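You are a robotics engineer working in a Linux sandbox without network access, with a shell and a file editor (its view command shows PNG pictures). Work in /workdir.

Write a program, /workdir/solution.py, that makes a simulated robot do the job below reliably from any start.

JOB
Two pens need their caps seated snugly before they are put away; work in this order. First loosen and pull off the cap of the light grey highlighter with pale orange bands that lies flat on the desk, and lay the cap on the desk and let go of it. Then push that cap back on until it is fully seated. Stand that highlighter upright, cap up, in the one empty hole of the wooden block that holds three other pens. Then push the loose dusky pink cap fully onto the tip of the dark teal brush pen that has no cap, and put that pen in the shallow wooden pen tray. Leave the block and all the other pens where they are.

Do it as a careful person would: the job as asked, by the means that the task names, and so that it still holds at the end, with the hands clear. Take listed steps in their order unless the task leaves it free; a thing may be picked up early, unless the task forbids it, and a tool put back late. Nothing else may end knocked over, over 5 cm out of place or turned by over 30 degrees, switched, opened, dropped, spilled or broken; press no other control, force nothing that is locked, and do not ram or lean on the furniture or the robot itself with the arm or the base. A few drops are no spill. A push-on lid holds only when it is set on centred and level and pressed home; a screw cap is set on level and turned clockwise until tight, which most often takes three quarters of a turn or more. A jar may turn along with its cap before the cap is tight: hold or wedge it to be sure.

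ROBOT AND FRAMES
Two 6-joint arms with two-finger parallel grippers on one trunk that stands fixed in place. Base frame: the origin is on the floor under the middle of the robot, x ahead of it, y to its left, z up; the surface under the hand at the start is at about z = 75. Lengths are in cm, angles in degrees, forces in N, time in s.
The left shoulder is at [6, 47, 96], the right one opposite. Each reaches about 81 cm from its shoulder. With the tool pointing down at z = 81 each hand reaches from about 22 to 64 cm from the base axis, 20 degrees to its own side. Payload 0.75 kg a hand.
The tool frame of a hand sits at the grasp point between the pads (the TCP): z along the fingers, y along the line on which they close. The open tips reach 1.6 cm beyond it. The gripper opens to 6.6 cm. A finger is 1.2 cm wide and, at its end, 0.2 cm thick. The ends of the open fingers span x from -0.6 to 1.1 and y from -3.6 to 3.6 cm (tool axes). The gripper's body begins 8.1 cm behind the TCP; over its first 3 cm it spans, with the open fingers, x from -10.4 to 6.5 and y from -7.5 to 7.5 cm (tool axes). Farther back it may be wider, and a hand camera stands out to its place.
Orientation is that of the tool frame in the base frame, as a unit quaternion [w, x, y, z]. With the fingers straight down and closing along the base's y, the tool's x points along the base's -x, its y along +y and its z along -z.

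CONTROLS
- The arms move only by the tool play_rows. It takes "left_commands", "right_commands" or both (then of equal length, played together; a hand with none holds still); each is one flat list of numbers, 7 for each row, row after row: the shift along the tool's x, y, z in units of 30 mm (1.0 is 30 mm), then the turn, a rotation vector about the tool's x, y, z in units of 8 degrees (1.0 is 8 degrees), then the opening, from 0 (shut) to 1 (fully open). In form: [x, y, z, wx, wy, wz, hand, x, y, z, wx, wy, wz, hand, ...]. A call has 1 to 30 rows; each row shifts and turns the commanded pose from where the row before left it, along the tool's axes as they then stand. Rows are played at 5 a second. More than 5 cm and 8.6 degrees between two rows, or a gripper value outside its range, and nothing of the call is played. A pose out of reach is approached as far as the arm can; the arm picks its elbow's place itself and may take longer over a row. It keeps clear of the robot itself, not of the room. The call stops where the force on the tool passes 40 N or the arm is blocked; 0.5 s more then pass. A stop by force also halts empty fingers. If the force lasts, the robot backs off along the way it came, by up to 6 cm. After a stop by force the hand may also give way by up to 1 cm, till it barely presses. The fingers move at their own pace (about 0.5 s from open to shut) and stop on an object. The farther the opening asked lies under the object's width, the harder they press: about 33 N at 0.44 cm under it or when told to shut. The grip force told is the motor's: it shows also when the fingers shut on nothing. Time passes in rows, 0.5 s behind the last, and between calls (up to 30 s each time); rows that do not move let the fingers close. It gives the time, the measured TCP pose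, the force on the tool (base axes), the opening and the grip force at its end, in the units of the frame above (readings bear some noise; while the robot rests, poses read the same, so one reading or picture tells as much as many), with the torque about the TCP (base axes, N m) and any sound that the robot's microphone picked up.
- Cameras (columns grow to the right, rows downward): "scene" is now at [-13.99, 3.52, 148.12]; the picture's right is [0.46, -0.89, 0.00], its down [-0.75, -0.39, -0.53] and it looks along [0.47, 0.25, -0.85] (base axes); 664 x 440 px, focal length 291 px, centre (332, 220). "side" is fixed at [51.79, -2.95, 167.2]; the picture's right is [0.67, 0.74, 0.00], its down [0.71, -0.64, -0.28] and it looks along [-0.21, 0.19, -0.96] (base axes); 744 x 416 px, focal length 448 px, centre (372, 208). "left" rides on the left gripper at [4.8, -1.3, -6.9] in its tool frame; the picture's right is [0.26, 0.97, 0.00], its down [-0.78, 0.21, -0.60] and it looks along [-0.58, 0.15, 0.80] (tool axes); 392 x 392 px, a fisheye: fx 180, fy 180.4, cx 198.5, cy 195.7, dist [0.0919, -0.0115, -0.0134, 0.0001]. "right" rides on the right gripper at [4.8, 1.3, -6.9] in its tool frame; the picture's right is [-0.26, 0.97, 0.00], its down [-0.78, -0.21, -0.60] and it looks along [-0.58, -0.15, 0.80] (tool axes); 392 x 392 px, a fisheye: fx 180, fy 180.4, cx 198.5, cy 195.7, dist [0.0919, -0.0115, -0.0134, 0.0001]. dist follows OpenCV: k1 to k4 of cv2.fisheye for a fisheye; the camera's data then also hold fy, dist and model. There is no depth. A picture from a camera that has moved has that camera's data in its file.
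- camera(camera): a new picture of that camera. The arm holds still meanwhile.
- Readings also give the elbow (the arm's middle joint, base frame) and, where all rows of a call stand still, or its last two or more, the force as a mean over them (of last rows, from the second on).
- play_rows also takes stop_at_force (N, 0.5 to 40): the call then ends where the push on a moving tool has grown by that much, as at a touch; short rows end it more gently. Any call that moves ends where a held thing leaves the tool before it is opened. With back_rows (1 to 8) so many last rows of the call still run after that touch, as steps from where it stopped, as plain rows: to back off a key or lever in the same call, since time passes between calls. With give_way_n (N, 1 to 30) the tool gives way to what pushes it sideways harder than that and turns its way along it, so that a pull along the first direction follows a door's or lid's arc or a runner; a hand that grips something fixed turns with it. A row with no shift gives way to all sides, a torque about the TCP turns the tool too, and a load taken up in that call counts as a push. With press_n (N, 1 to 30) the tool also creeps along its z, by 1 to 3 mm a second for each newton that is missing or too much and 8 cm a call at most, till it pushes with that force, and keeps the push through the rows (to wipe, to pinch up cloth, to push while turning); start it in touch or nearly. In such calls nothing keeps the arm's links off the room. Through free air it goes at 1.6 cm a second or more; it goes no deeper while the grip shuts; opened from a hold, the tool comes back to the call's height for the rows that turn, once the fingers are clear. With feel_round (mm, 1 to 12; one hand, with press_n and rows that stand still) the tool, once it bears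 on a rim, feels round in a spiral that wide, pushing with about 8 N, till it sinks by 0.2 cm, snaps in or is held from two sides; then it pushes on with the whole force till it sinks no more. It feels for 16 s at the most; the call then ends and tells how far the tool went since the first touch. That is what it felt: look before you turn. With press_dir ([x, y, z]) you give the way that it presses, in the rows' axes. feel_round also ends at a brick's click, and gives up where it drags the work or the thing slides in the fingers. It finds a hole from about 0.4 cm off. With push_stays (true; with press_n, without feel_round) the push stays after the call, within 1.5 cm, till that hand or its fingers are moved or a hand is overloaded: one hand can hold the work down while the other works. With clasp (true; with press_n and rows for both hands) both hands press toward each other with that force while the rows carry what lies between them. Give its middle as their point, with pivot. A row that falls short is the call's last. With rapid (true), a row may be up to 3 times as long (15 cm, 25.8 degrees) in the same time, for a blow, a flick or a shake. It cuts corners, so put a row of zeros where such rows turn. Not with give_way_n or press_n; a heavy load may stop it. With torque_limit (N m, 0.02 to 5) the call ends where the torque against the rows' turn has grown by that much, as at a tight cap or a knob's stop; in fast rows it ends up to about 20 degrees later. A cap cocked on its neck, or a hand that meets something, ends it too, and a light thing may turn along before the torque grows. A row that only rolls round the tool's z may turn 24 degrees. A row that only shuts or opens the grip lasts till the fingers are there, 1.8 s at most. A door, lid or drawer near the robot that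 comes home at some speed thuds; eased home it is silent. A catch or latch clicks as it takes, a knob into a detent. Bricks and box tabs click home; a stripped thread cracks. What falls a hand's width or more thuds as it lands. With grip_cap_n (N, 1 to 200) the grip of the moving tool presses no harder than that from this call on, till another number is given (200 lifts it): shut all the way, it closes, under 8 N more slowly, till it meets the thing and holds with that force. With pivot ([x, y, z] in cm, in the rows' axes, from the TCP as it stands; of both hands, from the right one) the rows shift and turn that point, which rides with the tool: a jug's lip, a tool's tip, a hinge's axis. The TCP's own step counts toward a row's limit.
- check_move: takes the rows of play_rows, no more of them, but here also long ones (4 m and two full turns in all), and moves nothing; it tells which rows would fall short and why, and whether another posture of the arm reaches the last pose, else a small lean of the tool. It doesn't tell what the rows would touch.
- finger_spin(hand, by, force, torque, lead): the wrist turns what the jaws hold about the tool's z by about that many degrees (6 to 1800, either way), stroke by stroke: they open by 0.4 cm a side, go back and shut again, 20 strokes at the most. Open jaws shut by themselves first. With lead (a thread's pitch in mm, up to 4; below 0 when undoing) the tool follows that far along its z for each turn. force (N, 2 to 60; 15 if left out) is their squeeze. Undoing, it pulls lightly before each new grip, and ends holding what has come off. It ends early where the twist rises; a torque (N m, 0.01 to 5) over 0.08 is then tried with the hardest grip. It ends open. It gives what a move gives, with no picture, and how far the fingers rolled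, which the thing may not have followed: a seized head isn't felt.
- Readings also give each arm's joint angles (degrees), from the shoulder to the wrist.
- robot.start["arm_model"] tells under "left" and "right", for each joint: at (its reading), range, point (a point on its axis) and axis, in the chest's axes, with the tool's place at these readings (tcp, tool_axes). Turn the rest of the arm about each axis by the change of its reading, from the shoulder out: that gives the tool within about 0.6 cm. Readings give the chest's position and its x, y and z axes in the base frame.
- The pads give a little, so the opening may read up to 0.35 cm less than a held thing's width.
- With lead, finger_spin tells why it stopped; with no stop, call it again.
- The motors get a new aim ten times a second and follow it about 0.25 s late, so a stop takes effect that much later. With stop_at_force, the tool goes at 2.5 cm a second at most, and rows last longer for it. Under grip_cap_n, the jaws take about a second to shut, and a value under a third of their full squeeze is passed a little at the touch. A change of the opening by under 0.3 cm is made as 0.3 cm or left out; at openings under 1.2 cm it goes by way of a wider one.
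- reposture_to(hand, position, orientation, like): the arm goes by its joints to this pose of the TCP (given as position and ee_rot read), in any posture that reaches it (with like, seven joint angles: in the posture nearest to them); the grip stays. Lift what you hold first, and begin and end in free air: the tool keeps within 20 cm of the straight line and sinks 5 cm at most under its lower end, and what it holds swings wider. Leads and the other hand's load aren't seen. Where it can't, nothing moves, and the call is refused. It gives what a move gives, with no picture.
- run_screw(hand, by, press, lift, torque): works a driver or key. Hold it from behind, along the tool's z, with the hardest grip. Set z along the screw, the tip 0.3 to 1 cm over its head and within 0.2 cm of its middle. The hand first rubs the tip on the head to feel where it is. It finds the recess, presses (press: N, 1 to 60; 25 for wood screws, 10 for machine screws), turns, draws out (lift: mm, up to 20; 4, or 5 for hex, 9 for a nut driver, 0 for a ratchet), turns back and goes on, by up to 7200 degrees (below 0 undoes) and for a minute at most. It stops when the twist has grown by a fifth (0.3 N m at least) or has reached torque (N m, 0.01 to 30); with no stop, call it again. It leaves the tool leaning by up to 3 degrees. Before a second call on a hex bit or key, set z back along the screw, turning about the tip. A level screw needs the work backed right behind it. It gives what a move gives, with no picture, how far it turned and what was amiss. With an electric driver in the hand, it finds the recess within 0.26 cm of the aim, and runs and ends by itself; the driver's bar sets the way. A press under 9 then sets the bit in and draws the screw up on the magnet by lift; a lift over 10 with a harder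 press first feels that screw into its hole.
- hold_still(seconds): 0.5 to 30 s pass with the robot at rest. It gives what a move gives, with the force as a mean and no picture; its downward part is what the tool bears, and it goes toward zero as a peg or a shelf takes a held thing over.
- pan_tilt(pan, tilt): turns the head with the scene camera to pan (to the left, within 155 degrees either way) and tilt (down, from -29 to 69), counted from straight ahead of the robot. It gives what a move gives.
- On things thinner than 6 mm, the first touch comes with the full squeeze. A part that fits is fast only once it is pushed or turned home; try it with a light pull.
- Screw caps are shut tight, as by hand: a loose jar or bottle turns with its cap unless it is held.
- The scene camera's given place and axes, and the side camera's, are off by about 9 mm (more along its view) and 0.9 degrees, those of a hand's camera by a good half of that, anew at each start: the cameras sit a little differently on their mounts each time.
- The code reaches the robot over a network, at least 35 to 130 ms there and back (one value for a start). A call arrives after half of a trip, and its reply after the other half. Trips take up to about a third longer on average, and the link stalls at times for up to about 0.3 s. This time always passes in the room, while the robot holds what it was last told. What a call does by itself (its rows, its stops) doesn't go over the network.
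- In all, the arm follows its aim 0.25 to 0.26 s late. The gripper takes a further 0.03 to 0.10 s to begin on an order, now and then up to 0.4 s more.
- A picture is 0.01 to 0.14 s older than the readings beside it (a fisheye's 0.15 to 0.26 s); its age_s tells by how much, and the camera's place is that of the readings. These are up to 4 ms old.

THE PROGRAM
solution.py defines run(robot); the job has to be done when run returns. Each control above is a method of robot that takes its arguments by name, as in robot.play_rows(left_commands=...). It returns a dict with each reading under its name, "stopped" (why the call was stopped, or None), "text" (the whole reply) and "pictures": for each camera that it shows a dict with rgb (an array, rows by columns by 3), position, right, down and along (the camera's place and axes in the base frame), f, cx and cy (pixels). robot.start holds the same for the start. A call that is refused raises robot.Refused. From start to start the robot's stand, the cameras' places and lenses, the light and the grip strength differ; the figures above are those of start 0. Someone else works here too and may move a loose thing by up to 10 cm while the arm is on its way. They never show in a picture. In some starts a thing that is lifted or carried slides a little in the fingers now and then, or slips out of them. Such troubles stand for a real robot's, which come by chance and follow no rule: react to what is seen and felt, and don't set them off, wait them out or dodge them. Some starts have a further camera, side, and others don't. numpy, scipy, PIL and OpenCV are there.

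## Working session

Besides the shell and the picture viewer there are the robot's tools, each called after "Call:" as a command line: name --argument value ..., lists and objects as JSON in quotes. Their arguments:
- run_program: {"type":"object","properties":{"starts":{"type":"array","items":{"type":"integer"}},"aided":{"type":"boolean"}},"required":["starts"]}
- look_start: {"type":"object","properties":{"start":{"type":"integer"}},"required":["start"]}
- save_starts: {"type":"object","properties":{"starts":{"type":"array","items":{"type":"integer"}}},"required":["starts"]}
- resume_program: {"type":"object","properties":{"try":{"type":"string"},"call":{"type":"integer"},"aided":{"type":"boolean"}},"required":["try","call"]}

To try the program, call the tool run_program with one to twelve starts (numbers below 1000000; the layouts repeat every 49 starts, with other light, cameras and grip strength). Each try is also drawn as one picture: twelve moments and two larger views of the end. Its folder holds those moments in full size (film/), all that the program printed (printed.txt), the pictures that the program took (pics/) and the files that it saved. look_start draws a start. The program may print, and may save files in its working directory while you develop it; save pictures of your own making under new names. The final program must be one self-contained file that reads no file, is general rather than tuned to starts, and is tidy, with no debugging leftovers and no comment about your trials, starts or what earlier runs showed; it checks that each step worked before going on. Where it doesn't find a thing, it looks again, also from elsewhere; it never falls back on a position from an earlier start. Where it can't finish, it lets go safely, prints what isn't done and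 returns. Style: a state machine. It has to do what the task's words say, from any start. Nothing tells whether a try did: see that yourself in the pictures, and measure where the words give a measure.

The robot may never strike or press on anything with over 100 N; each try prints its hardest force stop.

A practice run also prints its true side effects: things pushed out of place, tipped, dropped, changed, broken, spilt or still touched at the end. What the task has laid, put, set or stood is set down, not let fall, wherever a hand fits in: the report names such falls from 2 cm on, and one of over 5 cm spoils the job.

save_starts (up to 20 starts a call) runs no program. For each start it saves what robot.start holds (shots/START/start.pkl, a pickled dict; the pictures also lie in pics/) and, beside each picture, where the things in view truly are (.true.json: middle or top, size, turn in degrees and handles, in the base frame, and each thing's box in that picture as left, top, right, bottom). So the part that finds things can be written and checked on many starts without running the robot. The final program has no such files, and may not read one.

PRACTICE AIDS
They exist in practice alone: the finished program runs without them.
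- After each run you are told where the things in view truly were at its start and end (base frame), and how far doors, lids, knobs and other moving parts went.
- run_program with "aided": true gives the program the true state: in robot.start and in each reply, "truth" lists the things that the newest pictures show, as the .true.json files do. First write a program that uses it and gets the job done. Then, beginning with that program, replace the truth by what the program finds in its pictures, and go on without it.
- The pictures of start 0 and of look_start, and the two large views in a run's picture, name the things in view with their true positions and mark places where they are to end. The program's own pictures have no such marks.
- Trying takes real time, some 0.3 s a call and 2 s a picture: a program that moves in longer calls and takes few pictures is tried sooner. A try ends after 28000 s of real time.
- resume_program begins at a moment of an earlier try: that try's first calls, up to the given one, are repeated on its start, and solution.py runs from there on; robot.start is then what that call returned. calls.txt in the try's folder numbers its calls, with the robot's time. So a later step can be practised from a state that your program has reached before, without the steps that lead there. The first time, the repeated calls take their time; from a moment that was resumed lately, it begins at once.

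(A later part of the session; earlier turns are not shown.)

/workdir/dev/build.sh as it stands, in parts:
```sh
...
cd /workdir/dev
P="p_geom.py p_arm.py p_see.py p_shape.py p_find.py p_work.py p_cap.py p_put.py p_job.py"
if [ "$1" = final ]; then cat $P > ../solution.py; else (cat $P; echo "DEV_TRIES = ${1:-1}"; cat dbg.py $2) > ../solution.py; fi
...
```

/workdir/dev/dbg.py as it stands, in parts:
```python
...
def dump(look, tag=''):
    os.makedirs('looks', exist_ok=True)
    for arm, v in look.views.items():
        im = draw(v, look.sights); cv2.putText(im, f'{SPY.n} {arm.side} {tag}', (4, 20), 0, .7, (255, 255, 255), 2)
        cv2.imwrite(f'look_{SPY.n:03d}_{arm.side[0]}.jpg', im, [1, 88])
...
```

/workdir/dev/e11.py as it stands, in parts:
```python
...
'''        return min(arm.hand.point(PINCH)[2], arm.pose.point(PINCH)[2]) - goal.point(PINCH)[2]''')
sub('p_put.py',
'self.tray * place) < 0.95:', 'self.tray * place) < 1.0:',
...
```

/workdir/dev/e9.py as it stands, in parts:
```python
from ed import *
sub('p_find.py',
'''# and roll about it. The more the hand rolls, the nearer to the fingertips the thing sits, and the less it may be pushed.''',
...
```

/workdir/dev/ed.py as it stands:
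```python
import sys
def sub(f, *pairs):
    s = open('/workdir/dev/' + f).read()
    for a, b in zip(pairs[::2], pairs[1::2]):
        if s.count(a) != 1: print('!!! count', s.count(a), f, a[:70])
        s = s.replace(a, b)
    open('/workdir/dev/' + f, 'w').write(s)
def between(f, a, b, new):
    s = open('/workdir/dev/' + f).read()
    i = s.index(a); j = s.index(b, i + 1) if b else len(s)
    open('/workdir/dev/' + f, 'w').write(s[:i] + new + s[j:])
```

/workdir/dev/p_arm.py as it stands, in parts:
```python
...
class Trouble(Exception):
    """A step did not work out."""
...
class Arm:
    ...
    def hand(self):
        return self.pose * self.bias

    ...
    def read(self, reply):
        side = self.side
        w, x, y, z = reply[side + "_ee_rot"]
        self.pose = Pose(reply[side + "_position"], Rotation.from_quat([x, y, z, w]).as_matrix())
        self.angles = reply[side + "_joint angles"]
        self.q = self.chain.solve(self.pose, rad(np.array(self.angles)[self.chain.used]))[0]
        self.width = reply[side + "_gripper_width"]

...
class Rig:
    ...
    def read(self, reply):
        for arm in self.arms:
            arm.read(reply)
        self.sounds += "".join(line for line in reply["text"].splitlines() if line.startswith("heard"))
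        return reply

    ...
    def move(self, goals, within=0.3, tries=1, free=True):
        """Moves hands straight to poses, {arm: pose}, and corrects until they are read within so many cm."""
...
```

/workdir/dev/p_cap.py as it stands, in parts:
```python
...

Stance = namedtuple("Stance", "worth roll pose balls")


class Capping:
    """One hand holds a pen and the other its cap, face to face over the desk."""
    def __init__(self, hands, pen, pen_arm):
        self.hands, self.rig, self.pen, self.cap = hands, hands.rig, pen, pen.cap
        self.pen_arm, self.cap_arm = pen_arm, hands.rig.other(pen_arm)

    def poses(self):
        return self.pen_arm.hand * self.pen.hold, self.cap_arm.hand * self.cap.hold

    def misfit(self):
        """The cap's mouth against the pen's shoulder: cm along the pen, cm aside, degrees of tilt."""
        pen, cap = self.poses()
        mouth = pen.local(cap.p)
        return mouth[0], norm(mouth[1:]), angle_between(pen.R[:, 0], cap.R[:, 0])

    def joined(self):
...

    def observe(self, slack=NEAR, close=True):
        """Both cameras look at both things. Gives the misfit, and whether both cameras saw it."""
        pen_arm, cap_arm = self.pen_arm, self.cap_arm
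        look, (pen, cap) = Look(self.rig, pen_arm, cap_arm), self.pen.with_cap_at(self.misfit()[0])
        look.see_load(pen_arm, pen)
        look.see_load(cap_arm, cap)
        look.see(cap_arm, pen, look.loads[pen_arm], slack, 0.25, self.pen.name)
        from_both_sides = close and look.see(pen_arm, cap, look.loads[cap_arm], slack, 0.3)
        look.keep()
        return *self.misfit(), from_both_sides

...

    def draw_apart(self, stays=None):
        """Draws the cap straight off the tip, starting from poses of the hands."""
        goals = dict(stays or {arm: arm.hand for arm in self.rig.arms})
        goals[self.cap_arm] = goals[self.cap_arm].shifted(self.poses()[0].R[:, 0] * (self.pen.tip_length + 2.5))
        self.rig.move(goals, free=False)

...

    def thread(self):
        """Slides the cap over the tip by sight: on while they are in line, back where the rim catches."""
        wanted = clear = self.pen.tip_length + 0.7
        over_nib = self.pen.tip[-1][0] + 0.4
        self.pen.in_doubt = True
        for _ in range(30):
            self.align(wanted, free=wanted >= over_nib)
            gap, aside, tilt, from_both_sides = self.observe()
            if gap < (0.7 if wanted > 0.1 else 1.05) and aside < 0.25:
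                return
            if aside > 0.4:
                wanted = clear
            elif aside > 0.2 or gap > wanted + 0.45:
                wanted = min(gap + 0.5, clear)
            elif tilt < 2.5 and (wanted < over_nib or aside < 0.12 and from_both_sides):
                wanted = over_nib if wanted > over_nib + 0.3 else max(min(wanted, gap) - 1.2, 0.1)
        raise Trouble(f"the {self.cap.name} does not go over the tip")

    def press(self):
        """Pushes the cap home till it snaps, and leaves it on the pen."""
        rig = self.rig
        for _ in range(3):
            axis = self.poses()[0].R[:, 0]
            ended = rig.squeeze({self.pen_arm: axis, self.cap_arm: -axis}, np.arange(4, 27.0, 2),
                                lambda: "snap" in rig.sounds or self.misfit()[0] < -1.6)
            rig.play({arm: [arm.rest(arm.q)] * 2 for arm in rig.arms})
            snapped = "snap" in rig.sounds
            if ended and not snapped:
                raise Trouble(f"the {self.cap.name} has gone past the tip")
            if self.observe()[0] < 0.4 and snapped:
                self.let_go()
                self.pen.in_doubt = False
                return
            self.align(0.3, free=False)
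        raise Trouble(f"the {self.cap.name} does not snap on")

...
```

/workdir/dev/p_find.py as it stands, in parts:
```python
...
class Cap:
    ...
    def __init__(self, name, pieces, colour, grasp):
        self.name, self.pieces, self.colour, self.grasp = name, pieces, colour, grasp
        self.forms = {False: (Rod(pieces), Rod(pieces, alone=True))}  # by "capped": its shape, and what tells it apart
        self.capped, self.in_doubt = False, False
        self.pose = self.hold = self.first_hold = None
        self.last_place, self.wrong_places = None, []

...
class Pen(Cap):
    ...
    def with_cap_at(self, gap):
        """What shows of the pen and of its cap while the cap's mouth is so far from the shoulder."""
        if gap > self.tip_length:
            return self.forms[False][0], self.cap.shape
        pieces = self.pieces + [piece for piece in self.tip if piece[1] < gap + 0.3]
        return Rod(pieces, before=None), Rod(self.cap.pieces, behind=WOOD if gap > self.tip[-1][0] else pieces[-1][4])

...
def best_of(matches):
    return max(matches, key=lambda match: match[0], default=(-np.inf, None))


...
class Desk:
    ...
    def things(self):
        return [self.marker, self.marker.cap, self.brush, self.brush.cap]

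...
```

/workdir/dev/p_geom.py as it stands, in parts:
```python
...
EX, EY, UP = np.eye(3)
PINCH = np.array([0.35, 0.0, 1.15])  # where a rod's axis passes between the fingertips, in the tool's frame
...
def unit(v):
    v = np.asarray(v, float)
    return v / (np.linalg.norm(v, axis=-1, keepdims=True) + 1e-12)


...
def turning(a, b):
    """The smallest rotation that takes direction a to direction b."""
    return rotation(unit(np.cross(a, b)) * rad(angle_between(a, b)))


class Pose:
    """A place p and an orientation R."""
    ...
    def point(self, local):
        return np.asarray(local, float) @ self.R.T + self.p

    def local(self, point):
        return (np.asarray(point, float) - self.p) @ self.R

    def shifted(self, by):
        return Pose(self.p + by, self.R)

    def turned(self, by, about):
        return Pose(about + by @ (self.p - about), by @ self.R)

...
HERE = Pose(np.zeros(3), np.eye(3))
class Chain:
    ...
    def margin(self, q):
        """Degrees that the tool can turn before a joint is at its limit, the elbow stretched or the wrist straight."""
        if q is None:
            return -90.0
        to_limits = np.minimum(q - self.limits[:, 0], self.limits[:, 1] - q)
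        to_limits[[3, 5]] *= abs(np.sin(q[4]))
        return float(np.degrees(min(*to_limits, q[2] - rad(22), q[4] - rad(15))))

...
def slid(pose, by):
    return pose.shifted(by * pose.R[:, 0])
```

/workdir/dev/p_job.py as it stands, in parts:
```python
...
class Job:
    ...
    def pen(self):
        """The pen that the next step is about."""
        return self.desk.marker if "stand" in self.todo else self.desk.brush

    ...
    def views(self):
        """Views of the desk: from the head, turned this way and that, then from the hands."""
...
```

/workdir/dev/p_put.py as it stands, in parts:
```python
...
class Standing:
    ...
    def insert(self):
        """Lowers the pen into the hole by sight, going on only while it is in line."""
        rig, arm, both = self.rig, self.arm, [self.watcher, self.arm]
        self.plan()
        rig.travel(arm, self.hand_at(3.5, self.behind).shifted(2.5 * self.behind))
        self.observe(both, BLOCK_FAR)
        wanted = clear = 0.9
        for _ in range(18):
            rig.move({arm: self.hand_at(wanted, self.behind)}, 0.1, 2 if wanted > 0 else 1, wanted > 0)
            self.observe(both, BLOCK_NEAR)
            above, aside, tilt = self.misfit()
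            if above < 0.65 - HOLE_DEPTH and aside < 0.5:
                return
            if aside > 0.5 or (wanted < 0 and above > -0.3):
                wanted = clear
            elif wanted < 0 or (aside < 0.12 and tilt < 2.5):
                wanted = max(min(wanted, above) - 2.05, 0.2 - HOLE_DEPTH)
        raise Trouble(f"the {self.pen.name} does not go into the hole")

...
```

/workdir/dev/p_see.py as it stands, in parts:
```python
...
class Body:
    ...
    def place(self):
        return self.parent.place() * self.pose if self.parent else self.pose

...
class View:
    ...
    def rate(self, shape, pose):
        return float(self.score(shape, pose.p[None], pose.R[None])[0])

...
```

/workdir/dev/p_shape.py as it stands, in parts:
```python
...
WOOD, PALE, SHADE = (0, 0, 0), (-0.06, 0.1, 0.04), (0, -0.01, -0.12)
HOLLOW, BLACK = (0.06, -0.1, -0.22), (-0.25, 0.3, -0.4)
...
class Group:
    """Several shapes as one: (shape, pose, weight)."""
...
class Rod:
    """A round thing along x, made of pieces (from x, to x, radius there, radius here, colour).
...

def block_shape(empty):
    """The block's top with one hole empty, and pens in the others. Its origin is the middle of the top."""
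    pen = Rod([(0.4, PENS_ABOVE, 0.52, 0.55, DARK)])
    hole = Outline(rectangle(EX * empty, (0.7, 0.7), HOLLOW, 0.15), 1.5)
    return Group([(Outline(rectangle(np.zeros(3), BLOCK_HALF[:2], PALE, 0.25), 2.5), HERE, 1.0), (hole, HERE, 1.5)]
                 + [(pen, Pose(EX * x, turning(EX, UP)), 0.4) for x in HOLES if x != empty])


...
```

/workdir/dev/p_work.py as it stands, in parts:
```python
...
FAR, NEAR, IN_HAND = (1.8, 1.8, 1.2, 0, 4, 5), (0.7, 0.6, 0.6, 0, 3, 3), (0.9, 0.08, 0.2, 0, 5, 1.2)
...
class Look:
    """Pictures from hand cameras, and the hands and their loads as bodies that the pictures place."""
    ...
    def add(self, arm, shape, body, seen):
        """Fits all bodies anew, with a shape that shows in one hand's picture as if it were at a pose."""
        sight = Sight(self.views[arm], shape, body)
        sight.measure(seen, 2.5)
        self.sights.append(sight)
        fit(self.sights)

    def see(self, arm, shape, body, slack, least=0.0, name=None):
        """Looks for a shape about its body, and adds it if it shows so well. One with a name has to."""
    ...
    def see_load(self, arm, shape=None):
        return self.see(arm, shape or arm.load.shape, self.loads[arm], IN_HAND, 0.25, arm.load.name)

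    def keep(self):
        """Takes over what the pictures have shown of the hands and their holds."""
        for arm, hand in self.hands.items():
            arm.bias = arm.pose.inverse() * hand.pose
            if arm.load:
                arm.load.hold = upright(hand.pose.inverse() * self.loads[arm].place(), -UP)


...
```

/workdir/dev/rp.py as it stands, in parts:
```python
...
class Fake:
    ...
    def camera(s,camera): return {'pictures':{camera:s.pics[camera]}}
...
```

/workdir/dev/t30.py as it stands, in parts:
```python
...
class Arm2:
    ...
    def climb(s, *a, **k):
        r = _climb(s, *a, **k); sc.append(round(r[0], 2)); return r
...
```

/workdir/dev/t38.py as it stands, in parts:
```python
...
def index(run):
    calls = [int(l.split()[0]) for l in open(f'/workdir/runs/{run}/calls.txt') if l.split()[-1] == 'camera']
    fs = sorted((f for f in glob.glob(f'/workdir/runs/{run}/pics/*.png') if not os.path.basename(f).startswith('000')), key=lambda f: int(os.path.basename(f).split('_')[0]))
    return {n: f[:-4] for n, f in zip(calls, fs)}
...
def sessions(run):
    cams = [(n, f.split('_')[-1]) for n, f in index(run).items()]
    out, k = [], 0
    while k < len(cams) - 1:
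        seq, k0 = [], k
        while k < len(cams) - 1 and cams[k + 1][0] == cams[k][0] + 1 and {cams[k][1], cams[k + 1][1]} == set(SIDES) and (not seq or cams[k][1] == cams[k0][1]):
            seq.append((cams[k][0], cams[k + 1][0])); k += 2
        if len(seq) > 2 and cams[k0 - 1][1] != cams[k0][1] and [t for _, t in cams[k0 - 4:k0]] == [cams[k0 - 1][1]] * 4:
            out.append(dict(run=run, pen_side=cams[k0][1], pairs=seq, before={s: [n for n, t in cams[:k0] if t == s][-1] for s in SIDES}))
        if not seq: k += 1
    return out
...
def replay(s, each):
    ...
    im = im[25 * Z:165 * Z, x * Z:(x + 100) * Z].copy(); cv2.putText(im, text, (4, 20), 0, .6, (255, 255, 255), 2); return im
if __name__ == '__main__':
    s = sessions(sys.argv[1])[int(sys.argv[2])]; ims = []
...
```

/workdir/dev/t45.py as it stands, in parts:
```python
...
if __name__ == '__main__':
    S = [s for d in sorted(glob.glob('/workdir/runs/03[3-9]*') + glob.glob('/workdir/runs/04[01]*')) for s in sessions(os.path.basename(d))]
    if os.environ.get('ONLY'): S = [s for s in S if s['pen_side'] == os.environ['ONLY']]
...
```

View /workdir/m.png

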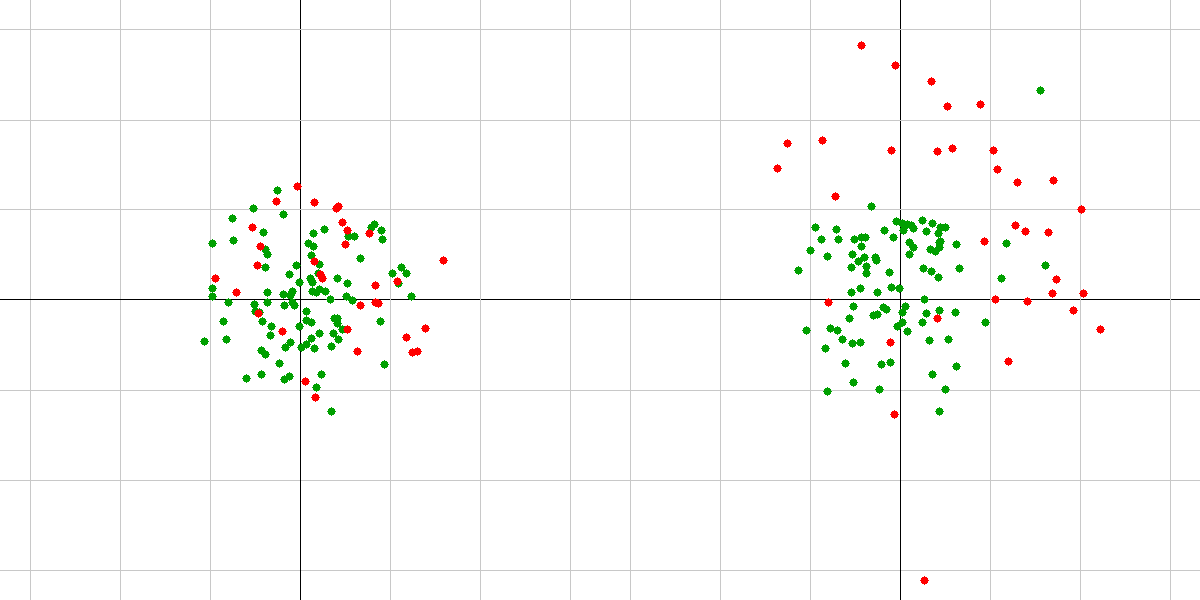

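```bash
cd /workdir/dev; export OMP_NUM_THREADS=1; cat > t47.py <<'EOF'
from t38 import *
from multiprocessing import Pool
BY = (-0.6, 0, 0.6, 1.2, 1.8, 2.4)
def one(s):
    out = []; s = dict(s, pairs=s['pairs'][:3])
    obs = Capping.observe
    Capping.observe = lambda self, slack=NEAR, close=True: obs(self, slack, False)
    def each(c, k, n, r, look):
        p = c.cap.pieces[0]
        mouth = Group([(Rod([(0, 1.0, *p[2:])], b, None), HERE, 1.0) for b in (WOOD, BLACK)])
        seen = look.loads[c.cap_arm].place(); way = unit(look.views[c.cap_arm].camera.place().p - seen.p)
        res = [look.views[c.pen_arm].climb(mouth, seen.shifted(by * way), (0.25, 0.25, 0.25, 0, 3, 3), seeds=300) for by in BY]
        sc, pose = best_of(res)
        out.append([n, r[0], r[1], sc, *seen.local(pose.p), *[x[0] for x in res]])
    try: replay(s, each)
    finally: Capping.observe = obs
    return s['run'], s['pen_side'], np.array(out, float)
if __name__ == '__main__':
    S = [s for d in sorted(glob.glob('/workdir/runs/03[3-9]*') + glob.glob('/workdir/runs/04[01]*')) for s in sessions(os.path.basename(d))]
    pickle.dump(Pool(2).map(one, S, 1), open('sound.pkl', 'wb'))
EOF
time python t47.py | tail; cat > t48.py <<'EOF'
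import pickle, numpy as np
np.set_printoptions(precision=2, suppress=True, linewidth=200)
R = pickle.load(open('sound.pkl', 'rb'))
for side in ('right', 'left'):
    for k in range(3):
        A = np.array([o[k] for r, s, o in R if s == side and len(o) > k])
        print(side, k, len(A), 'score pct', np.percentile(A[:, 3], [0, 5, 25, 50]), 'median shift', np.median(A[:, 4:7], 0), 'z pct', np.percentile(A[:, 6], [0, 5, 25, 75, 95, 100]), 'by', np.median(A[:, 7:], 0))
    for r, s, o in R:
        if s == side and (np.abs(o[1:, 6]).max() > 0.55 or o[1:, 3].min() < 0.42):
            print(' ', r, *(f"| {x[0]:.0f} g{x[1]:.1f} s{x[3]:.2f} z{x[6]:.2f}" for x in o), o[-1, 7:])
EOF
python t48.py
```

```text
right 0 96 score pct [0.43 0.49 0.6  0.67] median shift [0.13 0.05 0.65] z pct [-0.54 -0.25  0.3   0.89  1.23  2.32] by [0.5  0.64 0.65 0.6  0.41 0.33]
right 1 96 score pct [0.55 0.61 0.69 0.74] median shift [ 0.37 -0.07  0.88] z pct [-0.32  0.21  0.64  1.05  1.42  2.87] by [0.01 0.67 0.72 0.74 0.69 0.36]
right 2 96 score pct [0.55 0.63 0.72 0.77] median shift [ 0.45 -0.13  1.04] z pct [-0.91  0.36  0.86  1.18  1.48  2.76] by [0.01 0.63 0.73 0.75 0.73 0.41]
  033_start255 | 96 g4.1 s0.56 z0.89 | 101 g2.8 s0.72 z1.29 | 104 g2.4 s0.74 z1.44 [0.   0.   0.7  0.73 0.74 0.68]
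  033_start35 | 103 g4.1 s0.88 z0.24 | 108 g2.8 s0.77 z0.71 | 112 g2.6 s0.76 z0.81 [0.   0.76 0.76 0.75 0.75 0.02]
  033_start39 | 98 g4.5 s0.79 z0.61 | 101 g2.7 s0.96 z0.95 | 104 g2.3 s0.97 z1.18 [0.   0.86 0.94 0.96 0.97 0.93]
  033_start40 | 96 g4.7 s0.82 z-0.41 | 101 g2.5 s0.84 z0.69 | 105 g2.6 s0.84 z0.84 [0.   0.83 0.84 0.84 0.83 0.28]
  033_start41 | 103 g4.1 s0.60 z1.15 | 108 g2.9 s0.63 z1.39 | 113 g2.4 s0.71 z1.26 [0.   0.01 0.63 0.71 0.71 0.56]
  033_start43 | 101 g3.3 s0.70 z2.32 | 106 g2.5 s0.77 z2.87 | 111 g3.1 s0.69 z2.76 [0.   0.   0.   0.   0.63 0.69]
  033_start43 | 251 g3.1 s0.77 z0.95 | 256 g2.9 s0.82 z1.27 | 261 g2.5 s0.82 z1.21 [0.   0.   0.8  0.81 0.82 0.76]
  033_start47 | 96 g4.2 s0.55 z0.96 | 100 g3.0 s0.78 z1.07 | 105 g2.5 s0.84 z1.20 [0.01 0.01 0.84 0.79 0.78 0.69]
  033_start52 | 98 g4.2 s0.75 z0.47 | 103 g2.6 s0.86 z0.56 | 107 g2.5 s0.79 z0.99 [0.   0.61 0.79 0.76 0.78 0.32]
  033_start53 | 99 g3.7 s0.63 z0.96 | 104 g3.0 s0.68 z1.48 | 109 g2.4 s0.66 z1.47 [0.02 0.02 0.58 0.6  0.66 0.64]
  034_start1480 | 98 g4.8 s0.68 z0.78 | 103 g2.8 s0.74 z0.66 | 106 g2.8 s0.73 z0.68 [0.01 0.64 0.73 0.69 0.67 0.37]
  034_start255 | 96 g4.2 s0.70 z0.73 | 101 g3.0 s0.75 z0.95 | 106 g2.5 s0.80 z1.17 [0.   0.   0.79 0.78 0.8  0.68]
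  034_start39 | 96 g5.4 s0.62 z0.36 | 100 g2.7 s0.85 z0.93 | 103 g2.5 s0.85 z1.21 [0.01 0.81 0.85 0.85 0.85 0.83]
  034_start43 | 96 g3.4 s0.82 z0.46 | 99 g2.6 s0.84 z0.93 | 104 g2.4 s0.85 z1.03 [0.   0.75 0.85 0.85 0.84 0.8 ]
  034_start44 | 103 g5.3 s0.67 z0.91 | 108 g3.0 s0.68 z1.19 | 111 g2.4 s0.79 z1.50 [0.   0.01 0.66 0.74 0.79 0.79]
  034_start54 | 98 g3.4 s0.75 z0.95 | 102 g3.0 s0.73 z0.94 | 107 g2.5 s0.76 z1.17 [0.   0.7  0.73 0.75 0.76 0.64]
  034_start55 | 101 g5.7 s0.45 z1.32 | 106 g2.7 s0.63 z1.09 | 110 g2.5 s0.61 z1.51 [0.02 0.01 0.59 0.61 0.6  0.6 ]
  034_start56 | 99 g3.3 s0.65 z0.10 | 103 g3.0 s0.81 z0.37 | 108 g2.6 s0.81 z0.64 [0.01 0.79 0.79 0.81 0.77 0.36]
  035_start54 | 101 g3.5 s0.75 z0.82 | 105 g2.9 s0.72 z1.02 | 109 g2.6 s0.74 z1.18 [0.   0.26 0.72 0.74 0.72 0.3 ]
  035_start57 | 95 g4.0 s0.49 z0.84 | 98 g2.8 s0.68 z1.16 | 102 g2.2 s0.73 z1.19 [0.02 0.56 0.71 0.63 0.73 0.61]
  035_start58 | 98 g3.8 s0.64 z0.57 | 101 g2.9 s0.75 z0.90 | 106 g2.5 s0.77 z1.04 [0.01 0.7  0.75 0.77 0.76 0.27]
  035_start59 | 101 g4.6 s0.75 z0.74 | 106 g3.1 s0.70 z0.56 | 109 g2.6 s0.76 z0.75 [0.   0.63 0.69 0.76 0.74 0.35]
  035_start60 | 100 g4.5 s0.71 z0.89 | 103 g3.1 s0.82 z1.15 | 108 g2.3 s0.84 z1.28 [0.   0.02 0.81 0.81 0.84 0.82]
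  035_start61 | 102 g5.3 s0.74 z0.32 | 106 g3.1 s0.86 z0.73 | 110 g2.5 s0.85 z1.01 [0.   0.81 0.85 0.83 0.81 0.8 ]
  035_start62 | 98 g3.5 s0.86 z0.84 | 101 g3.0 s0.78 z0.94 | 106 g2.7 s0.80 z1.00 [0.   0.76 0.78 0.77 0.8  0.34]
  035_start63 | 93 g4.7 s0.58 z0.47 | 97 g2.9 s0.86 z0.78 | 101 g2.5 s0.83 z0.89 [0.01 0.76 0.81 0.83 0.82 0.17]
  036_start123456 | 95 g2.6 s0.66 z0.69 | 99 g2.7 s0.77 z0.97 | 103 g2.6 s0.74 z1.12 [0.   0.68 0.72 0.74 0.73 0.38]
  036_start13377 | 100 g5.7 s0.69 z-0.11 | 105 g2.4 s0.78 z0.76 | 110 g2.5 s0.67 z1.08 [0.   0.65 0.65 0.67 0.66 0.28]
  036_start2001 | 98 g4.5 s0.53 z0.56 | 103 g2.8 s0.69 z0.99 | 106 g2.4 s0.66 z0.96 [0.   0.58 0.66 0.64 0.65 0.31]
  036_start2002 | 96 g5.3 s0.55 z0.65 | 101 g2.9 s0.81 z0.79 | 105 g2.5 s0.84 z1.17 [0.   0.8  0.82 0.82 0.84 0.79]
  036_start2003 | 95 g3.4 s0.69 z1.37 | 100 g3.0 s0.69 z1.90 | 105 g3.1 s0.72 z2.02 [0.04 0.02 0.   0.66 0.67 0.72]
  036_start2003 | 288 g3.4 s0.74 z0.25 | 293 g2.5 s0.78 z0.92 | 298 g1.8 s0.75 z0.77 [0.   0.74 0.75 0.74 0.69 0.32]
  036_start24816 | 98 g5.3 s0.67 z0.03 | 101 g3.0 s0.80 z0.46 | 104 g2.5 s0.81 z0.96 [0.01 0.71 0.81 0.81 0.81 0.38]
  036_start271828 | 97 g3.0 s0.74 z0.72 | 102 g3.0 s0.74 z1.04 | 107 g2.5 s0.77 z1.24 [0.   0.   0.74 0.77 0.76 0.73]
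  036_start414213 | 95 g4.6 s0.61 z0.12 | 100 g2.3 s0.85 z0.56 | 104 g2.4 s0.82 z0.97 [0.02 0.72 0.76 0.82 0.81 0.32]
  036_start48151 | 95 g4.9 s0.64 z-0.38 | 98 g2.6 s0.75 z0.60 | 101 g2.5 s0.73 z0.95 [0.   0.67 0.7  0.73 0.67 0.3 ]
  036_start662607 | 99 g5.3 s0.53 z-0.11 | 103 g2.6 s0.83 z0.77 | 108 g2.5 s0.83 z0.92 [0.01 0.78 0.82 0.83 0.81 0.28]
  036_start867530 | 98 g4.2 s0.65 z0.87 | 102 g2.9 s0.94 z1.19 | 107 g2.4 s0.93 z1.18 [0.01 0.01 0.93 0.92 0.91 0.9 ]
  036_start90210 | 96 g4.6 s0.73 z0.60 | 100 g2.9 s0.72 z0.68 | 104 g2.3 s0.82 z1.12 [0.   0.   0.82 0.78 0.82 0.34]
  037_start10007 | 99 g4.4 s0.66 z1.09 | 104 g2.8 s0.76 z1.17 | 109 g2.4 s0.91 z1.13 [0.02 0.01 0.86 0.86 0.91 0.86]
  037_start299792 | 102 g4.6 s0.71 z0.80 | 107 g2.9 s0.70 z0.98 | 112 g2.4 s0.77 z1.08 [0.   0.54 0.69 0.77 0.67 0.64]
  037_start3107 | 99 g3.9 s0.72 z0.89 | 104 g3.0 s0.80 z1.12 | 109 g2.4 s0.83 z1.10 [0.   0.69 0.79 0.75 0.83 0.78]
  037_start31337 | 100 g6.1 s0.59 z0.66 | 105 g3.2 s0.81 z0.81 | 110 g2.5 s0.90 z1.07 [0.   0.82 0.88 0.9  0.84 0.84]
  037_start4242 | 98 g3.9 s0.74 z1.01 | 102 g3.0 s0.72 z1.19 | 107 g2.4 s0.71 z1.25 [0.   0.01 0.69 0.71 0.67 0.71]
  037_start4242 | 218 g3.8 s0.59 z0.70 | 223 g3.0 s0.58 z1.16 | 228 g2.4 s0.73 z1.16 [0.   0.57 0.57 0.65 0.73 0.28]
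  037_start5550 | 96 g3.3 s0.86 z0.65 | 100 g2.9 s0.77 z0.81 | 105 g2.6 s0.79 z0.96 [0.   0.62 0.77 0.79 0.78 0.32]
  037_start577215 | 95 g5.1 s0.54 z0.96 | 100 g3.0 s0.73 z1.36 | 105 g2.3 s0.83 z1.39 [0.06 0.06 0.76 0.83 0.79 0.79]
  037_start65537 | 101 g5.5 s0.66 z0.80 | 106 g2.8 s0.89 z0.96 | 109 g2.4 s0.86 z1.04 [0.01 0.76 0.86 0.85 0.85 0.72]
  037_start693147 | 95 g5.4 s0.70 z-0.18 | 100 g3.1 s0.98 z0.64 | 103 g2.8 s0.94 z0.61 [0.05 0.93 0.94 0.93 0.93 0.24]
  037_start7919 | 96 g3.4 s0.81 z-0.03 | 99 g3.4 s0.86 z0.31 | 102 g2.5 s0.84 z1.07 [0.   0.83 0.83 0.84 0.84 0.34]
  037_start918273 | 103 g3.1 s0.85 z0.61 | 108 g3.1 s0.64 z0.63 | 113 g2.7 s0.64 z0.73 [0.01 0.63 0.64 0.61 0.61 0.16]
  038_start1480 | 96 g4.7 s0.61 z0.38 | 99 g3.0 s0.67 z0.42 | 104 g2.7 s0.70 z0.62 [0.59 0.67 0.66 0.7  0.6  0.44]
  038_start255 | 98 g4.0 s0.68 z0.94 | 103 g3.1 s0.78 z0.86 | 107 g2.4 s0.80 z1.20 [0.   0.   0.73 0.77 0.8  0.75]
  038_start27 | 99 g4.6 s0.64 z0.89 | 104 g2.9 s0.84 z1.02 | 107 g2.5 s0.86 z0.98 [0.   0.77 0.85 0.86 0.85 0.29]
  038_start271828 | 95 g3.1 s0.67 z0.64 | 100 g2.8 s0.75 z0.87 | 103 g2.9 s0.79 z0.66 [0.65 0.74 0.76 0.79 0.34 0.41]
  038_start414213 | 97 g4.8 s0.54 z0.32 | 100 g2.8 s0.61 z0.34 | 105 g2.5 s0.73 z0.73 [0.01 0.67 0.67 0.73 0.62 0.32]
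  038_start90210 | 100 g4.4 s0.72 z0.69 | 103 g3.0 s0.69 z0.95 | 106 g2.5 s0.77 z0.92 [0.   0.75 0.73 0.77 0.75 0.31]
  039_start1234 | 98 g4.0 s0.55 z0.94 | 103 g2.6 s0.57 z1.46 | 108 g2.9 s0.55 z1.83 [0.02 0.01 0.49 0.54 0.54 0.55]
  039_start142857 | 100 g5.5 s0.63 z0.08 | 103 g2.7 s0.74 z0.83 | 108 g2.4 s0.75 z0.96 [0.01 0.67 0.72 0.72 0.75 0.35]
  039_start15015 | 100 g4.5 s0.67 z0.90 | 105 g2.9 s0.81 z0.92 | 109 g2.5 s0.80 z0.98 [0.   0.63 0.79 0.8  0.73 0.73]
  039_start27182 | 97 g4.8 s0.61 z0.87 | 101 g2.8 s0.62 z1.09 | 105 g2.4 s0.66 z1.18 [0.03 0.06 0.66 0.65 0.64 0.65]
  039_start362880 | 96 g4.6 s0.63 z0.71 | 100 g2.9 s0.65 z0.82 | 105 g2.7 s0.71 z1.10 [0.   0.51 0.69 0.67 0.71 0.33]
  039_start40320 | 94 g5.8 s0.47 z2.03 | 98 g2.5 s0.72 z0.79 | 101 g2.5 s0.73 z1.02 [0.   0.72 0.71 0.73 0.73 0.31]
  039_start524287 | 101 g5.1 s0.67 z0.12 | 106 g3.0 s0.74 z0.43 | 109 g2.4 s0.71 z0.93 [0.01 0.58 0.64 0.71 0.63 0.41]
  039_start524287 | 254 g5.0 s0.61 z0.37 | 257 g2.6 s0.71 z0.66 | 262 g2.4 s0.69 z0.99 [0.01 0.65 0.67 0.69 0.68 0.33]
  039_start64 | 105 g4.8 s0.73 z1.06 | 110 g3.2 s0.79 z1.03 | 114 g2.4 s0.83 z1.10 [0.   0.   0.82 0.83 0.8  0.8 ]
  039_start65 | 98 g4.9 s0.43 z0.06 | 103 g2.5 s0.74 z0.90 | 107 g2.5 s0.73 z1.41 [0.01 0.01 0.71 0.73 0.73 0.71]
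  039_start777777 | 101 g5.8 s0.71 z-0.03 | 105 g2.3 s0.80 z0.81 | 109 g2.4 s0.71 z1.06 [0.01 0.7  0.7  0.66 0.71 0.35]
  039_start8128 | 98 g3.3 s0.77 z1.20 | 103 g2.9 s0.74 z1.31 | 108 g2.4 s0.81 z1.34 [0.   0.   0.8  0.79 0.81 0.75]
  039_start8128 | 309 g3.2 s0.67 z0.62 | 313 g2.8 s0.55 z0.73 | 316 g2.6 s0.68 z0.83 [0.01 0.52 0.68 0.68 0.63 0.43]
  039_start86420 | 99 g4.8 s0.52 z-0.54 | 104 g2.6 s0.76 z0.45 | 107 g2.9 s0.73 z0.88 [0.   0.7  0.7  0.73 0.69 0.28]
  040_start1234 | 98 g3.7 s0.63 z0.70 | 103 g2.7 s0.68 z0.86 | 107 g2.5 s0.66 z1.23 [0.01 0.12 0.54 0.58 0.66 0.29]
  040_start27182 | 99 g4.7 s0.52 z0.72 | 104 g2.8 s0.64 z0.24 | 109 g2.6 s0.65 z0.84 [0.03 0.48 0.51 0.65 0.5  0.43]
  040_start4242 | 99 g3.8 s0.72 z1.10 | 102 g3.0 s0.67 z1.00 | 107 g2.4 s0.82 z1.11 [0.   0.1  0.82 0.77 0.78 0.27]
  040_start524287 | 103 g5.2 s0.65 z-0.02 | 108 g2.5 s0.71 z0.55 | 112 g2.7 s0.71 z0.67 [0.49 0.67 0.7  0.71 0.57 0.41]
  040_start8128 | 98 g3.3 s0.76 z0.32 | 103 g2.9 s0.68 z0.54 | 107 g2.7 s0.72 z0.78 [0.   0.66 0.68 0.72 0.69 0.43]
  041_start1111 | 97 g4.0 s0.59 z0.52 | 100 g3.0 s0.82 z0.76 | 103 g2.3 s0.80 z1.04 [0.01 0.01 0.8  0.8  0.8  0.68]
  041_start12321 | 194 g5.5 s0.55 z1.49 | 198 g2.5 s0.64 z2.07 | 201 g2.9 s0.60 z-0.91 [0.6  0.22 0.02 0.5  0.49 0.58]
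  041_start12321 | 370 g5.3 s0.69 z0.48 | 374 g2.7 s0.85 z0.97 | 379 g2.5 s0.79 z0.88 [0.01 0.63 0.79 0.78 0.77 0.74]
  041_start204060 | 99 g5.3 s0.52 z1.06 | 104 g3.1 s0.67 z1.41 | 109 g2.5 s0.74 z1.38 [0.01 0.01 0.63 0.7  0.74 0.69]
  041_start2468 | 102 g3.6 s0.67 z0.47 | 106 g2.7 s0.76 z0.76 | 109 g2.7 s0.76 z1.09 [0.   0.7  0.74 0.74 0.76 0.34]
  041_start333667 | 104 g5.9 s0.53 z0.35 | 109 g2.8 s0.78 z0.91 | 114 g2.4 s0.73 z1.24 [0.06 0.04 0.72 0.65 0.73 0.66]
  041_start3579 | 103 g5.4 s0.63 z0.73 | 108 g3.1 s0.68 z0.92 | 111 g2.6 s0.77 z1.04 [0.   0.59 0.72 0.69 0.77 0.37]
  041_start45678 | 91 g4.5 s0.64 z0.66 | 96 g2.9 s0.72 z0.94 | 99 g2.6 s0.83 z1.28 [0.   0.66 0.82 0.82 0.83 0.75]
  041_start606060 | 104 g4.1 s0.73 z0.71 | 109 g3.0 s0.70 z1.11 | 114 g2.6 s0.72 z1.18 [0.01 0.   0.72 0.69 0.7  0.33]
  041_start6174 | 106 g5.9 s0.44 z-0.06 | 110 g3.1 s0.59 z0.08 | 114 g2.5 s0.56 z0.71 [0.02 0.53 0.53 0.56 0.55 0.44]
  041_start812345 | 99 g6.2 s0.56 z0.54 | 104 g3.1 s0.79 z0.80 | 107 g2.6 s0.82 z0.99 [0.01 0.79 0.79 0.82 0.81 0.32]
  041_start98765 | 90 g3.3 s0.67 z-0.33 | 95 g2.6 s0.72 z0.59 | 100 g2.6 s0.70 z0.86 [0.01 0.54 0.6  0.7  0.67 0.39]
  041_start9973 | 94 g5.7 s0.43 z0.63 | 99 g2.8 s0.71 z1.07 | 104 g2.5 s0.60 z1.14 [0.08 0.02 0.57 0.6  0.59 0.16]
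left 0 88 score pct [0.   0.   0.   0.34] median shift [-0.1  -0.   -0.37] z pct [-1.02 -0.75 -0.58  0.09  0.53  0.97] by [0.24 0.33 0.24 0.   0.   0.  ]
left 1 88 score pct [0.75 0.81 0.86 0.92] median shift [0.06 0.01 0.03] z pct [-0.81 -0.56 -0.17  0.28  0.59  1.  ] by [0.9  0.91 0.9  0.8  0.02 0.02]
left 2 88 score pct [0.75 0.79 0.86 0.92] median shift [0.1  0.01 0.09] z pct [-0.83 -0.48 -0.11  0.3   0.64  0.83] by [0.89 0.91 0.9  0.83 0.04 0.02]
  033_start255 | 238 g5.2 s0.82 z-0.83 | 243 g4.4 s0.97 z-0.58 | 247 g4.8 s0.96 z-0.49 [0.95 0.93 0.96 0.   0.   0.  ]
  033_start35 | 255 g5.5 s0.83 z-0.84 | 259 g4.3 s0.94 z-0.66 | 264 g5.0 s0.94 z-0.83 [0.93 0.94 0.19 0.   0.01 0.  ]
  033_start39 | 234 g7.5 s0.00 z-0.59 | 237 g4.6 s0.86 z0.55 | 242 g4.5 s0.86 z0.75 [0.14 0.84 0.85 0.86 0.84 0.02]
  033_start43 | 451 g4.6 s0.27 z0.97 | 456 g4.6 s0.79 z0.58 | 461 g4.4 s0.79 z0.74 [0.11 0.79 0.79 0.79 0.77 0.2 ]
  033_start46 | 280 g6.6 s0.00 z-0.58 | 284 g4.3 s0.96 z0.68 | 288 g4.2 s0.94 z0.83 [0.02 0.92 0.94 0.94 0.94 0.13]
  037_start65537 | 253 g6.6 s0.00 z-0.59 | 258 g4.7 s0.98 z-0.56 | 263 g4.5 s0.96 z-0.49 [0.96 0.96 0.93 0.24 0.01 0.01]
  038_start414213 | 260 g5.0 s0.16 z0.10 | 265 g4.8 s0.82 z1.00 | 268 g4.5 s0.94 z0.49 [0.91 0.92 0.94 0.94 0.76 0.02]
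  039_start142857 | 242 g6.8 s0.00 z-0.56 | 246 g4.4 s0.82 z0.59 | 250 g4.2 s0.91 z0.69 [0.   0.91 0.9  0.89 0.86 0.15]
  039_start524287 | 406 g5.8 s0.12 z0.40 | 411 g4.3 s0.96 z0.69 | 415 g4.4 s0.97 z0.42 [0.89 0.95 0.96 0.97 0.16 0.02]
  039_start65 | 265 g5.0 s0.48 z0.13 | 270 g4.9 s0.91 z-0.49 | 275 g5.0 s0.94 z-0.60 [0.93 0.92 0.94 0.   0.16 0.16]
  041_start204060 | 249 g6.5 s0.86 z-0.69 | 254 g4.4 s0.95 z-0.60 | 258 g4.8 s0.96 z-0.40 [0.96 0.96 0.95 0.02 0.   0.01]
  041_start333667 | 257 g7.0 s0.00 z-0.60 | 261 g4.6 s0.90 z-0.81 | 265 g4.7 s0.89 z-0.74 [0.89 0.88 0.15 0.   0.   0.  ]
  041_start6174 | 362 g6.7 s0.21 z-0.46 | 367 g4.4 s0.86 z0.76 | 372 g3.9 s0.83 z0.70 [0.01 0.83 0.82 0.79 0.75 0.3 ]
real	4m4.590s
user	7m56.352s
sys	0m3.748s
```

```bash
cd /workdir/dev; cmp ../solution.py final_v3.py && echo "solution.py is final_v3"; python - <<'EOF'
import json, glob
seen = {}
for f in sorted(glob.glob('/workdir/shots/[0-9]/pics/*.true.json')):
    d = json.load(open(f))
    for t in (d if isinstance(d, list) else d.get('things', d.get('truth', []))):
        if any(w in t['name'] for w in ('apricot', 'rose', 'blush')): seen.setdefault(t['name'], {k: v for k, v in t.items() if k in ('size', 'middle')})
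for k, v in seen.items(): print(k, v)
EOF
grep -n "0\.55\|0\.54" p_*.py | cut -c1-140
```

```text
solution.py is final_v3
apricot highlighter {'size': [1.1, 1.1, 12.4]}
rose brush pen {'size': [1.0, 1.0, 17.9]}
blush highlighter cap {'size': [1.4, 1.1, 3.6]}
rose pen cap {'size': [1.4, 1.2, 4.8]}
blush highlighter {'size': [1.1, 1.1, 12.4]}
p_arm.py:8:FINGER_BALLS = np.array([(0.35, 0.2, 1.1, 0.55), (0.2, 0.7, -0.5, 1.0), (0, 1.2, -2.2, 1.4), (0, 1.8, -4.6, 2.0)])
p_shape.py:109:MARKER_BARREL = [(-10.0, -9.4, 0.48, 0.54, GREY), (-9.4, -2.75, 0.54, 0.55, GREY), (-2.75, -2.13, 0.55, 0.55, ORANGE),
p_shape.py:110:                 (-2.13, -1.81, 0.55, 0.55, GREY), (-1.81, -1.19, 0.55, 0.55, ORANGE), (-1.19, -0.87, 0.55, 0.55, GREY),
p_shape.py:111:                 (-0.87, -0.25, 0.55, 0.55, ORANGE), (-0.25, 0.0, 0.55, 0.55, GREY)]
p_shape.py:113:MARKER_CAP = [(0.0, 2.75, 0.55, 0.55, SLATE), (2.75, 3.13, 0.55, 0.55, STEEL), (3.13, 3.6, 0.55, 0.53, SLATE)]
p_shape.py:125:    pen = Rod([(0.4, PENS_ABOVE, 0.52, 0.55, DARK)])
```

```bash
cd /workdir/dev; cat > e60.py <<'EOF'
from ed import sub
sub('p_find.py',
'''        self.capped, self.in_doubt = False, False
        self.pose =''',
'''        self.capped, self.in_doubt = False, False
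        self.pose =''')
sub('p_shape.py',
'''def block_shape(empty):''',
'''def mouth_shape(pieces):
    """The open end of a cap, from before it: a dark disc between the cap's side and the desk."""
    end = [(0.0, 1.0, *pieces[0][2:])]
    return Group([(Rod(end, behind, None), HERE, 1.0) for behind in (WOOD, BLACK)])


def block_shape(empty):''')
sub('p_cap.py',
'''Stance = namedtuple("Stance", "worth roll pose balls")
''',
'''Stance = namedtuple("Stance", "worth roll pose balls")
MOUTH_SLACK = (0.25, 0.25, 0.25, 0, 3, 3)
''',
'''        self.pen_arm, self.cap_arm = pen_arm, hands.rig.other(pen_arm)
''',
'''        self.pen_arm, self.cap_arm = pen_arm, hands.rig.other(pen_arm)
        self.lead = np.zeros(3)  # how far beside the pen's axis the mouth is aimed, in the pen's frame
''',
'''        mouth = pen.local(cap.p)
        return''',
'''        mouth = pen.local(cap.p) - self.lead
        return''',
'''    def observe(self, slack=NEAR, close=True):''',
'''    def see_mouth(self, look):
        """Looks for the open mouth from the pen's side, along the line on which the cap's own camera sees it."""
        body, mouth = look.loads[self.cap_arm], mouth_shape(self.cap.pieces)
        way = unit(look.views[self.cap_arm].camera.place().p - body.place().p)
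        score, seen = best_of(look.views[self.pen_arm].climb(mouth, body.place().shifted(by * way), MOUTH_SLACK, seeds=300)
                              for by in (0, 0.6, 1.2, 1.8, 2.4))
        if score > 0.45:
            look.add(self.pen_arm, mouth, body, seen)
        return score > 0.45

    def observe(self, slack=NEAR, close=True):''',
'''        from_both_sides = close and look.see(pen_arm, cap, look.loads[cap_arm], slack, 0.3)
''',
'''        in_mouth = close and self.misfit()[0] > self.pen.tip_length and self.see_mouth(look)
        in_side = close and look.see(pen_arm, cap, look.loads[cap_arm], MOUTH_SLACK if in_mouth else slack, 0.3)
        from_both_sides = in_mouth or in_side
''',
'''        pen, cap = self.poses()
        arm = max(self.rig.arms, key=lambda arm: arm.chain.margin(arm.q))
        own, other = (cap, slid(pen, gap)) if arm is self.cap_arm else (slid(pen, gap), cap)
''',
'''        pen, cap = self.poses()
        arm, aim = max(self.rig.arms, key=lambda arm: arm.chain.margin(arm.q)), Pose(pen.point(gap * EX + self.lead), pen.R)
        own, other = (cap, aim) if arm is self.cap_arm else (aim, cap)
''')
EOF
PYTHONPATH=. python e60.py; grep -n "def unit" -A3 p_geom.py; grep -n "def slid" -A3 p_geom.py; grep -n "def point\|def local" -A2 p_geom.py
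```

```text
25:def unit(v):
26-    v = np.asarray(v, float)
27-    return v / (np.linalg.norm(v, axis=-1, keepdims=True) + 1e-12)
28-
194:def slid(pose, by):
195-    return pose.shifted(by * pose.R[:, 0])
68:    def point(self, local):
69-        return np.asarray(local, float) @ self.R.T + self.p
70-
71:    def local(self, point):
72-        return (np.asarray(point, float) - self.p) @ self.R
73-
```

```bash
cd /workdir/dev; python - <<'EOF'
s = open('p_cap.py').read()
a, b = s.index('    def see_mouth('), s.index('    def draw_apart(')
s = s[:a] + '''    def see_mouth(self, look):
        """Looks for the open mouth from the pen's side, along the line on which the cap's own camera sees it."""
        view, body, mouth = look.views[self.pen_arm], look.loads[self.cap_arm], mouth_shape(self.cap.pieces)
        way = unit(look.views[self.cap_arm].camera.place().p - body.place().p)
        score, seen = best_of(view.climb(mouth, body.place().shifted(by * way), AT_MOUTH, seeds=300)
                              for by in (0, 0.6, 1.2, 1.8, 2.4))
        if score > 0.45:
            look.add(self.pen_arm, mouth, body, seen)
        return score > 0.45

    def observe(self, slack=NEAR, close=True):
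        """Both cameras look at both things. Gives the misfit, and whether both cameras saw it."""
        pen_arm, cap_arm, gap = self.pen_arm, self.cap_arm, self.misfit()[0]
        look, (pen, cap) = Look(self.rig, pen_arm, cap_arm), self.pen.with_cap_at(gap)
        look.see_load(pen_arm, pen)
        look.see_load(cap_arm, cap)
        look.see(cap_arm, pen, look.loads[pen_arm], slack, 0.25, self.pen.name)
        mouth_shows = close and gap > self.pen.tip_length and self.see_mouth(look)
        side_shows = close and look.see(pen_arm, cap, look.loads[cap_arm], AT_MOUTH if mouth_shows else slack, 0.3)
        look.keep()
        return *self.misfit(), mouth_shows or side_shows

    def align(self, gap, free=True):
        """Brings pen and cap into line, the mouth so far from the shoulder. The arm that is more at ease moves."""
        pen, cap = self.poses()
        seat = pen.shifted(pen.R @ (gap * EX + self.lead))
        arm = max(self.rig.arms, key=lambda arm: arm.chain.margin(arm.q))
        own, other = (cap, seat) if arm is self.cap_arm else (seat, cap)
        goal = arm.hand.turned(turning(own.R[:, 0], other.R[:, 0]), own.p).shifted(other.p - own.p)
        self.rig.move({arm: goal}, 0.1, 3, free)

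''' + s[b:]
s = s.replace('MOUTH_SLACK = (0.25', 'AT_MOUTH = (0.25')
a, b = s.index('    def thread('), s.index('    def press(')
s = s[:a] + '''    def aim_off(self):
        """Where the rim has caught on one side of the tip, the next push is aimed a little to the other."""
        pen, cap = self.poses()
        self.lead = 0.5 * self.lead - 0.07 * unit(pen.local(cap.p) * [0, 1, 1])

    def thread(self):
        """Slides the cap over the tip by sight: on while they are in line, back where the rim catches."""
        wanted = clear = self.pen.tip_length + 0.7
        over_nib = self.pen.tip[-1][0] + 0.4
        self.pen.in_doubt = True
        for _ in range(36):
            self.align(wanted, free=wanted >= over_nib)
            gap, aside, tilt, from_both_sides = self.observe()
            if gap < over_nib - 0.7:
                self.lead = np.zeros(3)
            elif wanted < over_nib - 0.7:
                self.aim_off()
            if gap < (0.7 if wanted > 0.1 else 1.05) and aside < 0.25:
                return
            if aside > 0.4:
                wanted = clear
            elif aside > 0.2 or gap > wanted + 0.45:
                wanted = min(gap + 0.5, clear)
            elif tilt < 2.5 and wanted > over_nib + 0.15:
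                wanted = over_nib if aside < 0.17 and from_both_sides else wanted
            elif tilt < 2.5 and (wanted < over_nib or aside < 0.12 and from_both_sides):
                wanted = max(min(wanted, gap) - 1.2, 0.1)
        raise Trouble(f"the {self.cap.name} does not go over the tip")

''' + s[b:]
open('p_cap.py', 'w').write(s)
s = open('p_put.py').read()
s = s.replace("for _ in range(18):", "for step in range(20):").replace("(aside < 0.12 and tilt < 2.5)", "(aside < 0.12 + 0.006 * step and tilt < 2.5)")
open('p_put.py', 'w').write(s)
EOF
awk 'length>120' p_*.py; export OMP_NUM_THREADS=1
for r in 041_start12321 036_start2003 039_start1234 033_start43; do echo $r; timeout 100 python - $r <<'EOF'
import sys; from t38 import *
s = sessions(sys.argv[1])[0]; s['pairs'] = s['pairs'][:6]
replay(s, lambda c, k, n, r, look: print(' ', n, np.array(r), [round(S.view.rate(S.shape, S.body.place()), 2) for S in look.sights], round(c.cap.hold.local(PINCH)[2], 2)))
EOF
done
```

```text
041_start12321
  194 [5.48 2.48 3.01 0.  ] [0.77, 0.52, 0.65] 0.04
  198 [3.22 1.15 4.23 1.  ] [0.78, 0.5, 0.65, 0.07] -0.09
  201 [3.54 0.93 3.61 1.  ] [0.78, 0.38, 0.66, 0.13] 0.13
  204 [ 3.51  2.45 10.13  1.  ] [0.78, 0.48, 0.67, 0.33] -0.05
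  207 [3.65 1.42 7.06 1.  ] [0.78, 0.34, 0.67, 0.13] 0.15
  211 [ 3.52  2.42 11.67  1.  ] [0.78, 0.49, 0.67, 0.28] -0.05
036_start2003
  95 [3.36 3.38 1.87 0.  ] [0.81, 0.49, 0.71] 0.06
  100 [3.58 1.47 4.81 1.  ] [0.81, 0.45, 0.61, 0.07, 0.1] -0.08
  105 [ 3.15  1.73 13.84  1.  ] [0.81, 0.46, 0.57, 0.56] -0.09
  110 [ 2.83  2.02 16.14  1.  ] [0.81, 0.5, 0.56, 0.51] -0.02
  115 [ 2.93  2.13 18.92  1.  ] [0.81, 0.48, 0.58, 0.5] 0.01
  118 [ 2.99  2.23 19.22  1.  ] [0.81, 0.49, 0.57, 0.52] 0.01
039_start1234
  98 [4.02 2.65 3.76 0.  ] [0.7, 0.53, 0.47] 0.05
  103 [2.98 0.98 2.01 1.  ] [0.72, 0.52, 0.49, 0.38, 0.23] -0.2
  108 [3.17 1.53 6.44 1.  ] [0.72, 0.52, 0.5, 0.45] -0.19
  111 [ 3.33  1.62 10.6   1.  ] [0.71, 0.52, 0.54, 0.36] -0.17
  114 [ 3.35  1.81 10.53  1.  ] [0.71, 0.53, 0.53, 0.35] -0.19
  119 [ 3.27  1.77 11.19  1.  ] [0.71, 0.51, 0.54, 0.32] -0.19
033_start43
  101 [3.34 3.9  2.77 0.  ] [0.73, 0.45, 0.51] 0.09
  106 [3.7  2.22 3.31 1.  ] [0.71, 0.54, 0.57, 0.4, 0.22] -0.12
  111 [ 3.85  2.99 10.06  1.  ] [0.71, 0.48, 0.58, 0.51] -0.0
  115 [4.   2.83 9.63 1.  ] [0.7, 0.46, 0.57, 0.52, 0.24] 0.03
  119 [ 3.06  2.88 10.33  1.  ] [0.71, 0.46, 0.59, 0.55, 0.2] -0.02
  122 [ 1.47  2.45 13.38  1.  ] [0.72, 0.39, 0.64, 0.25] 0.03
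```

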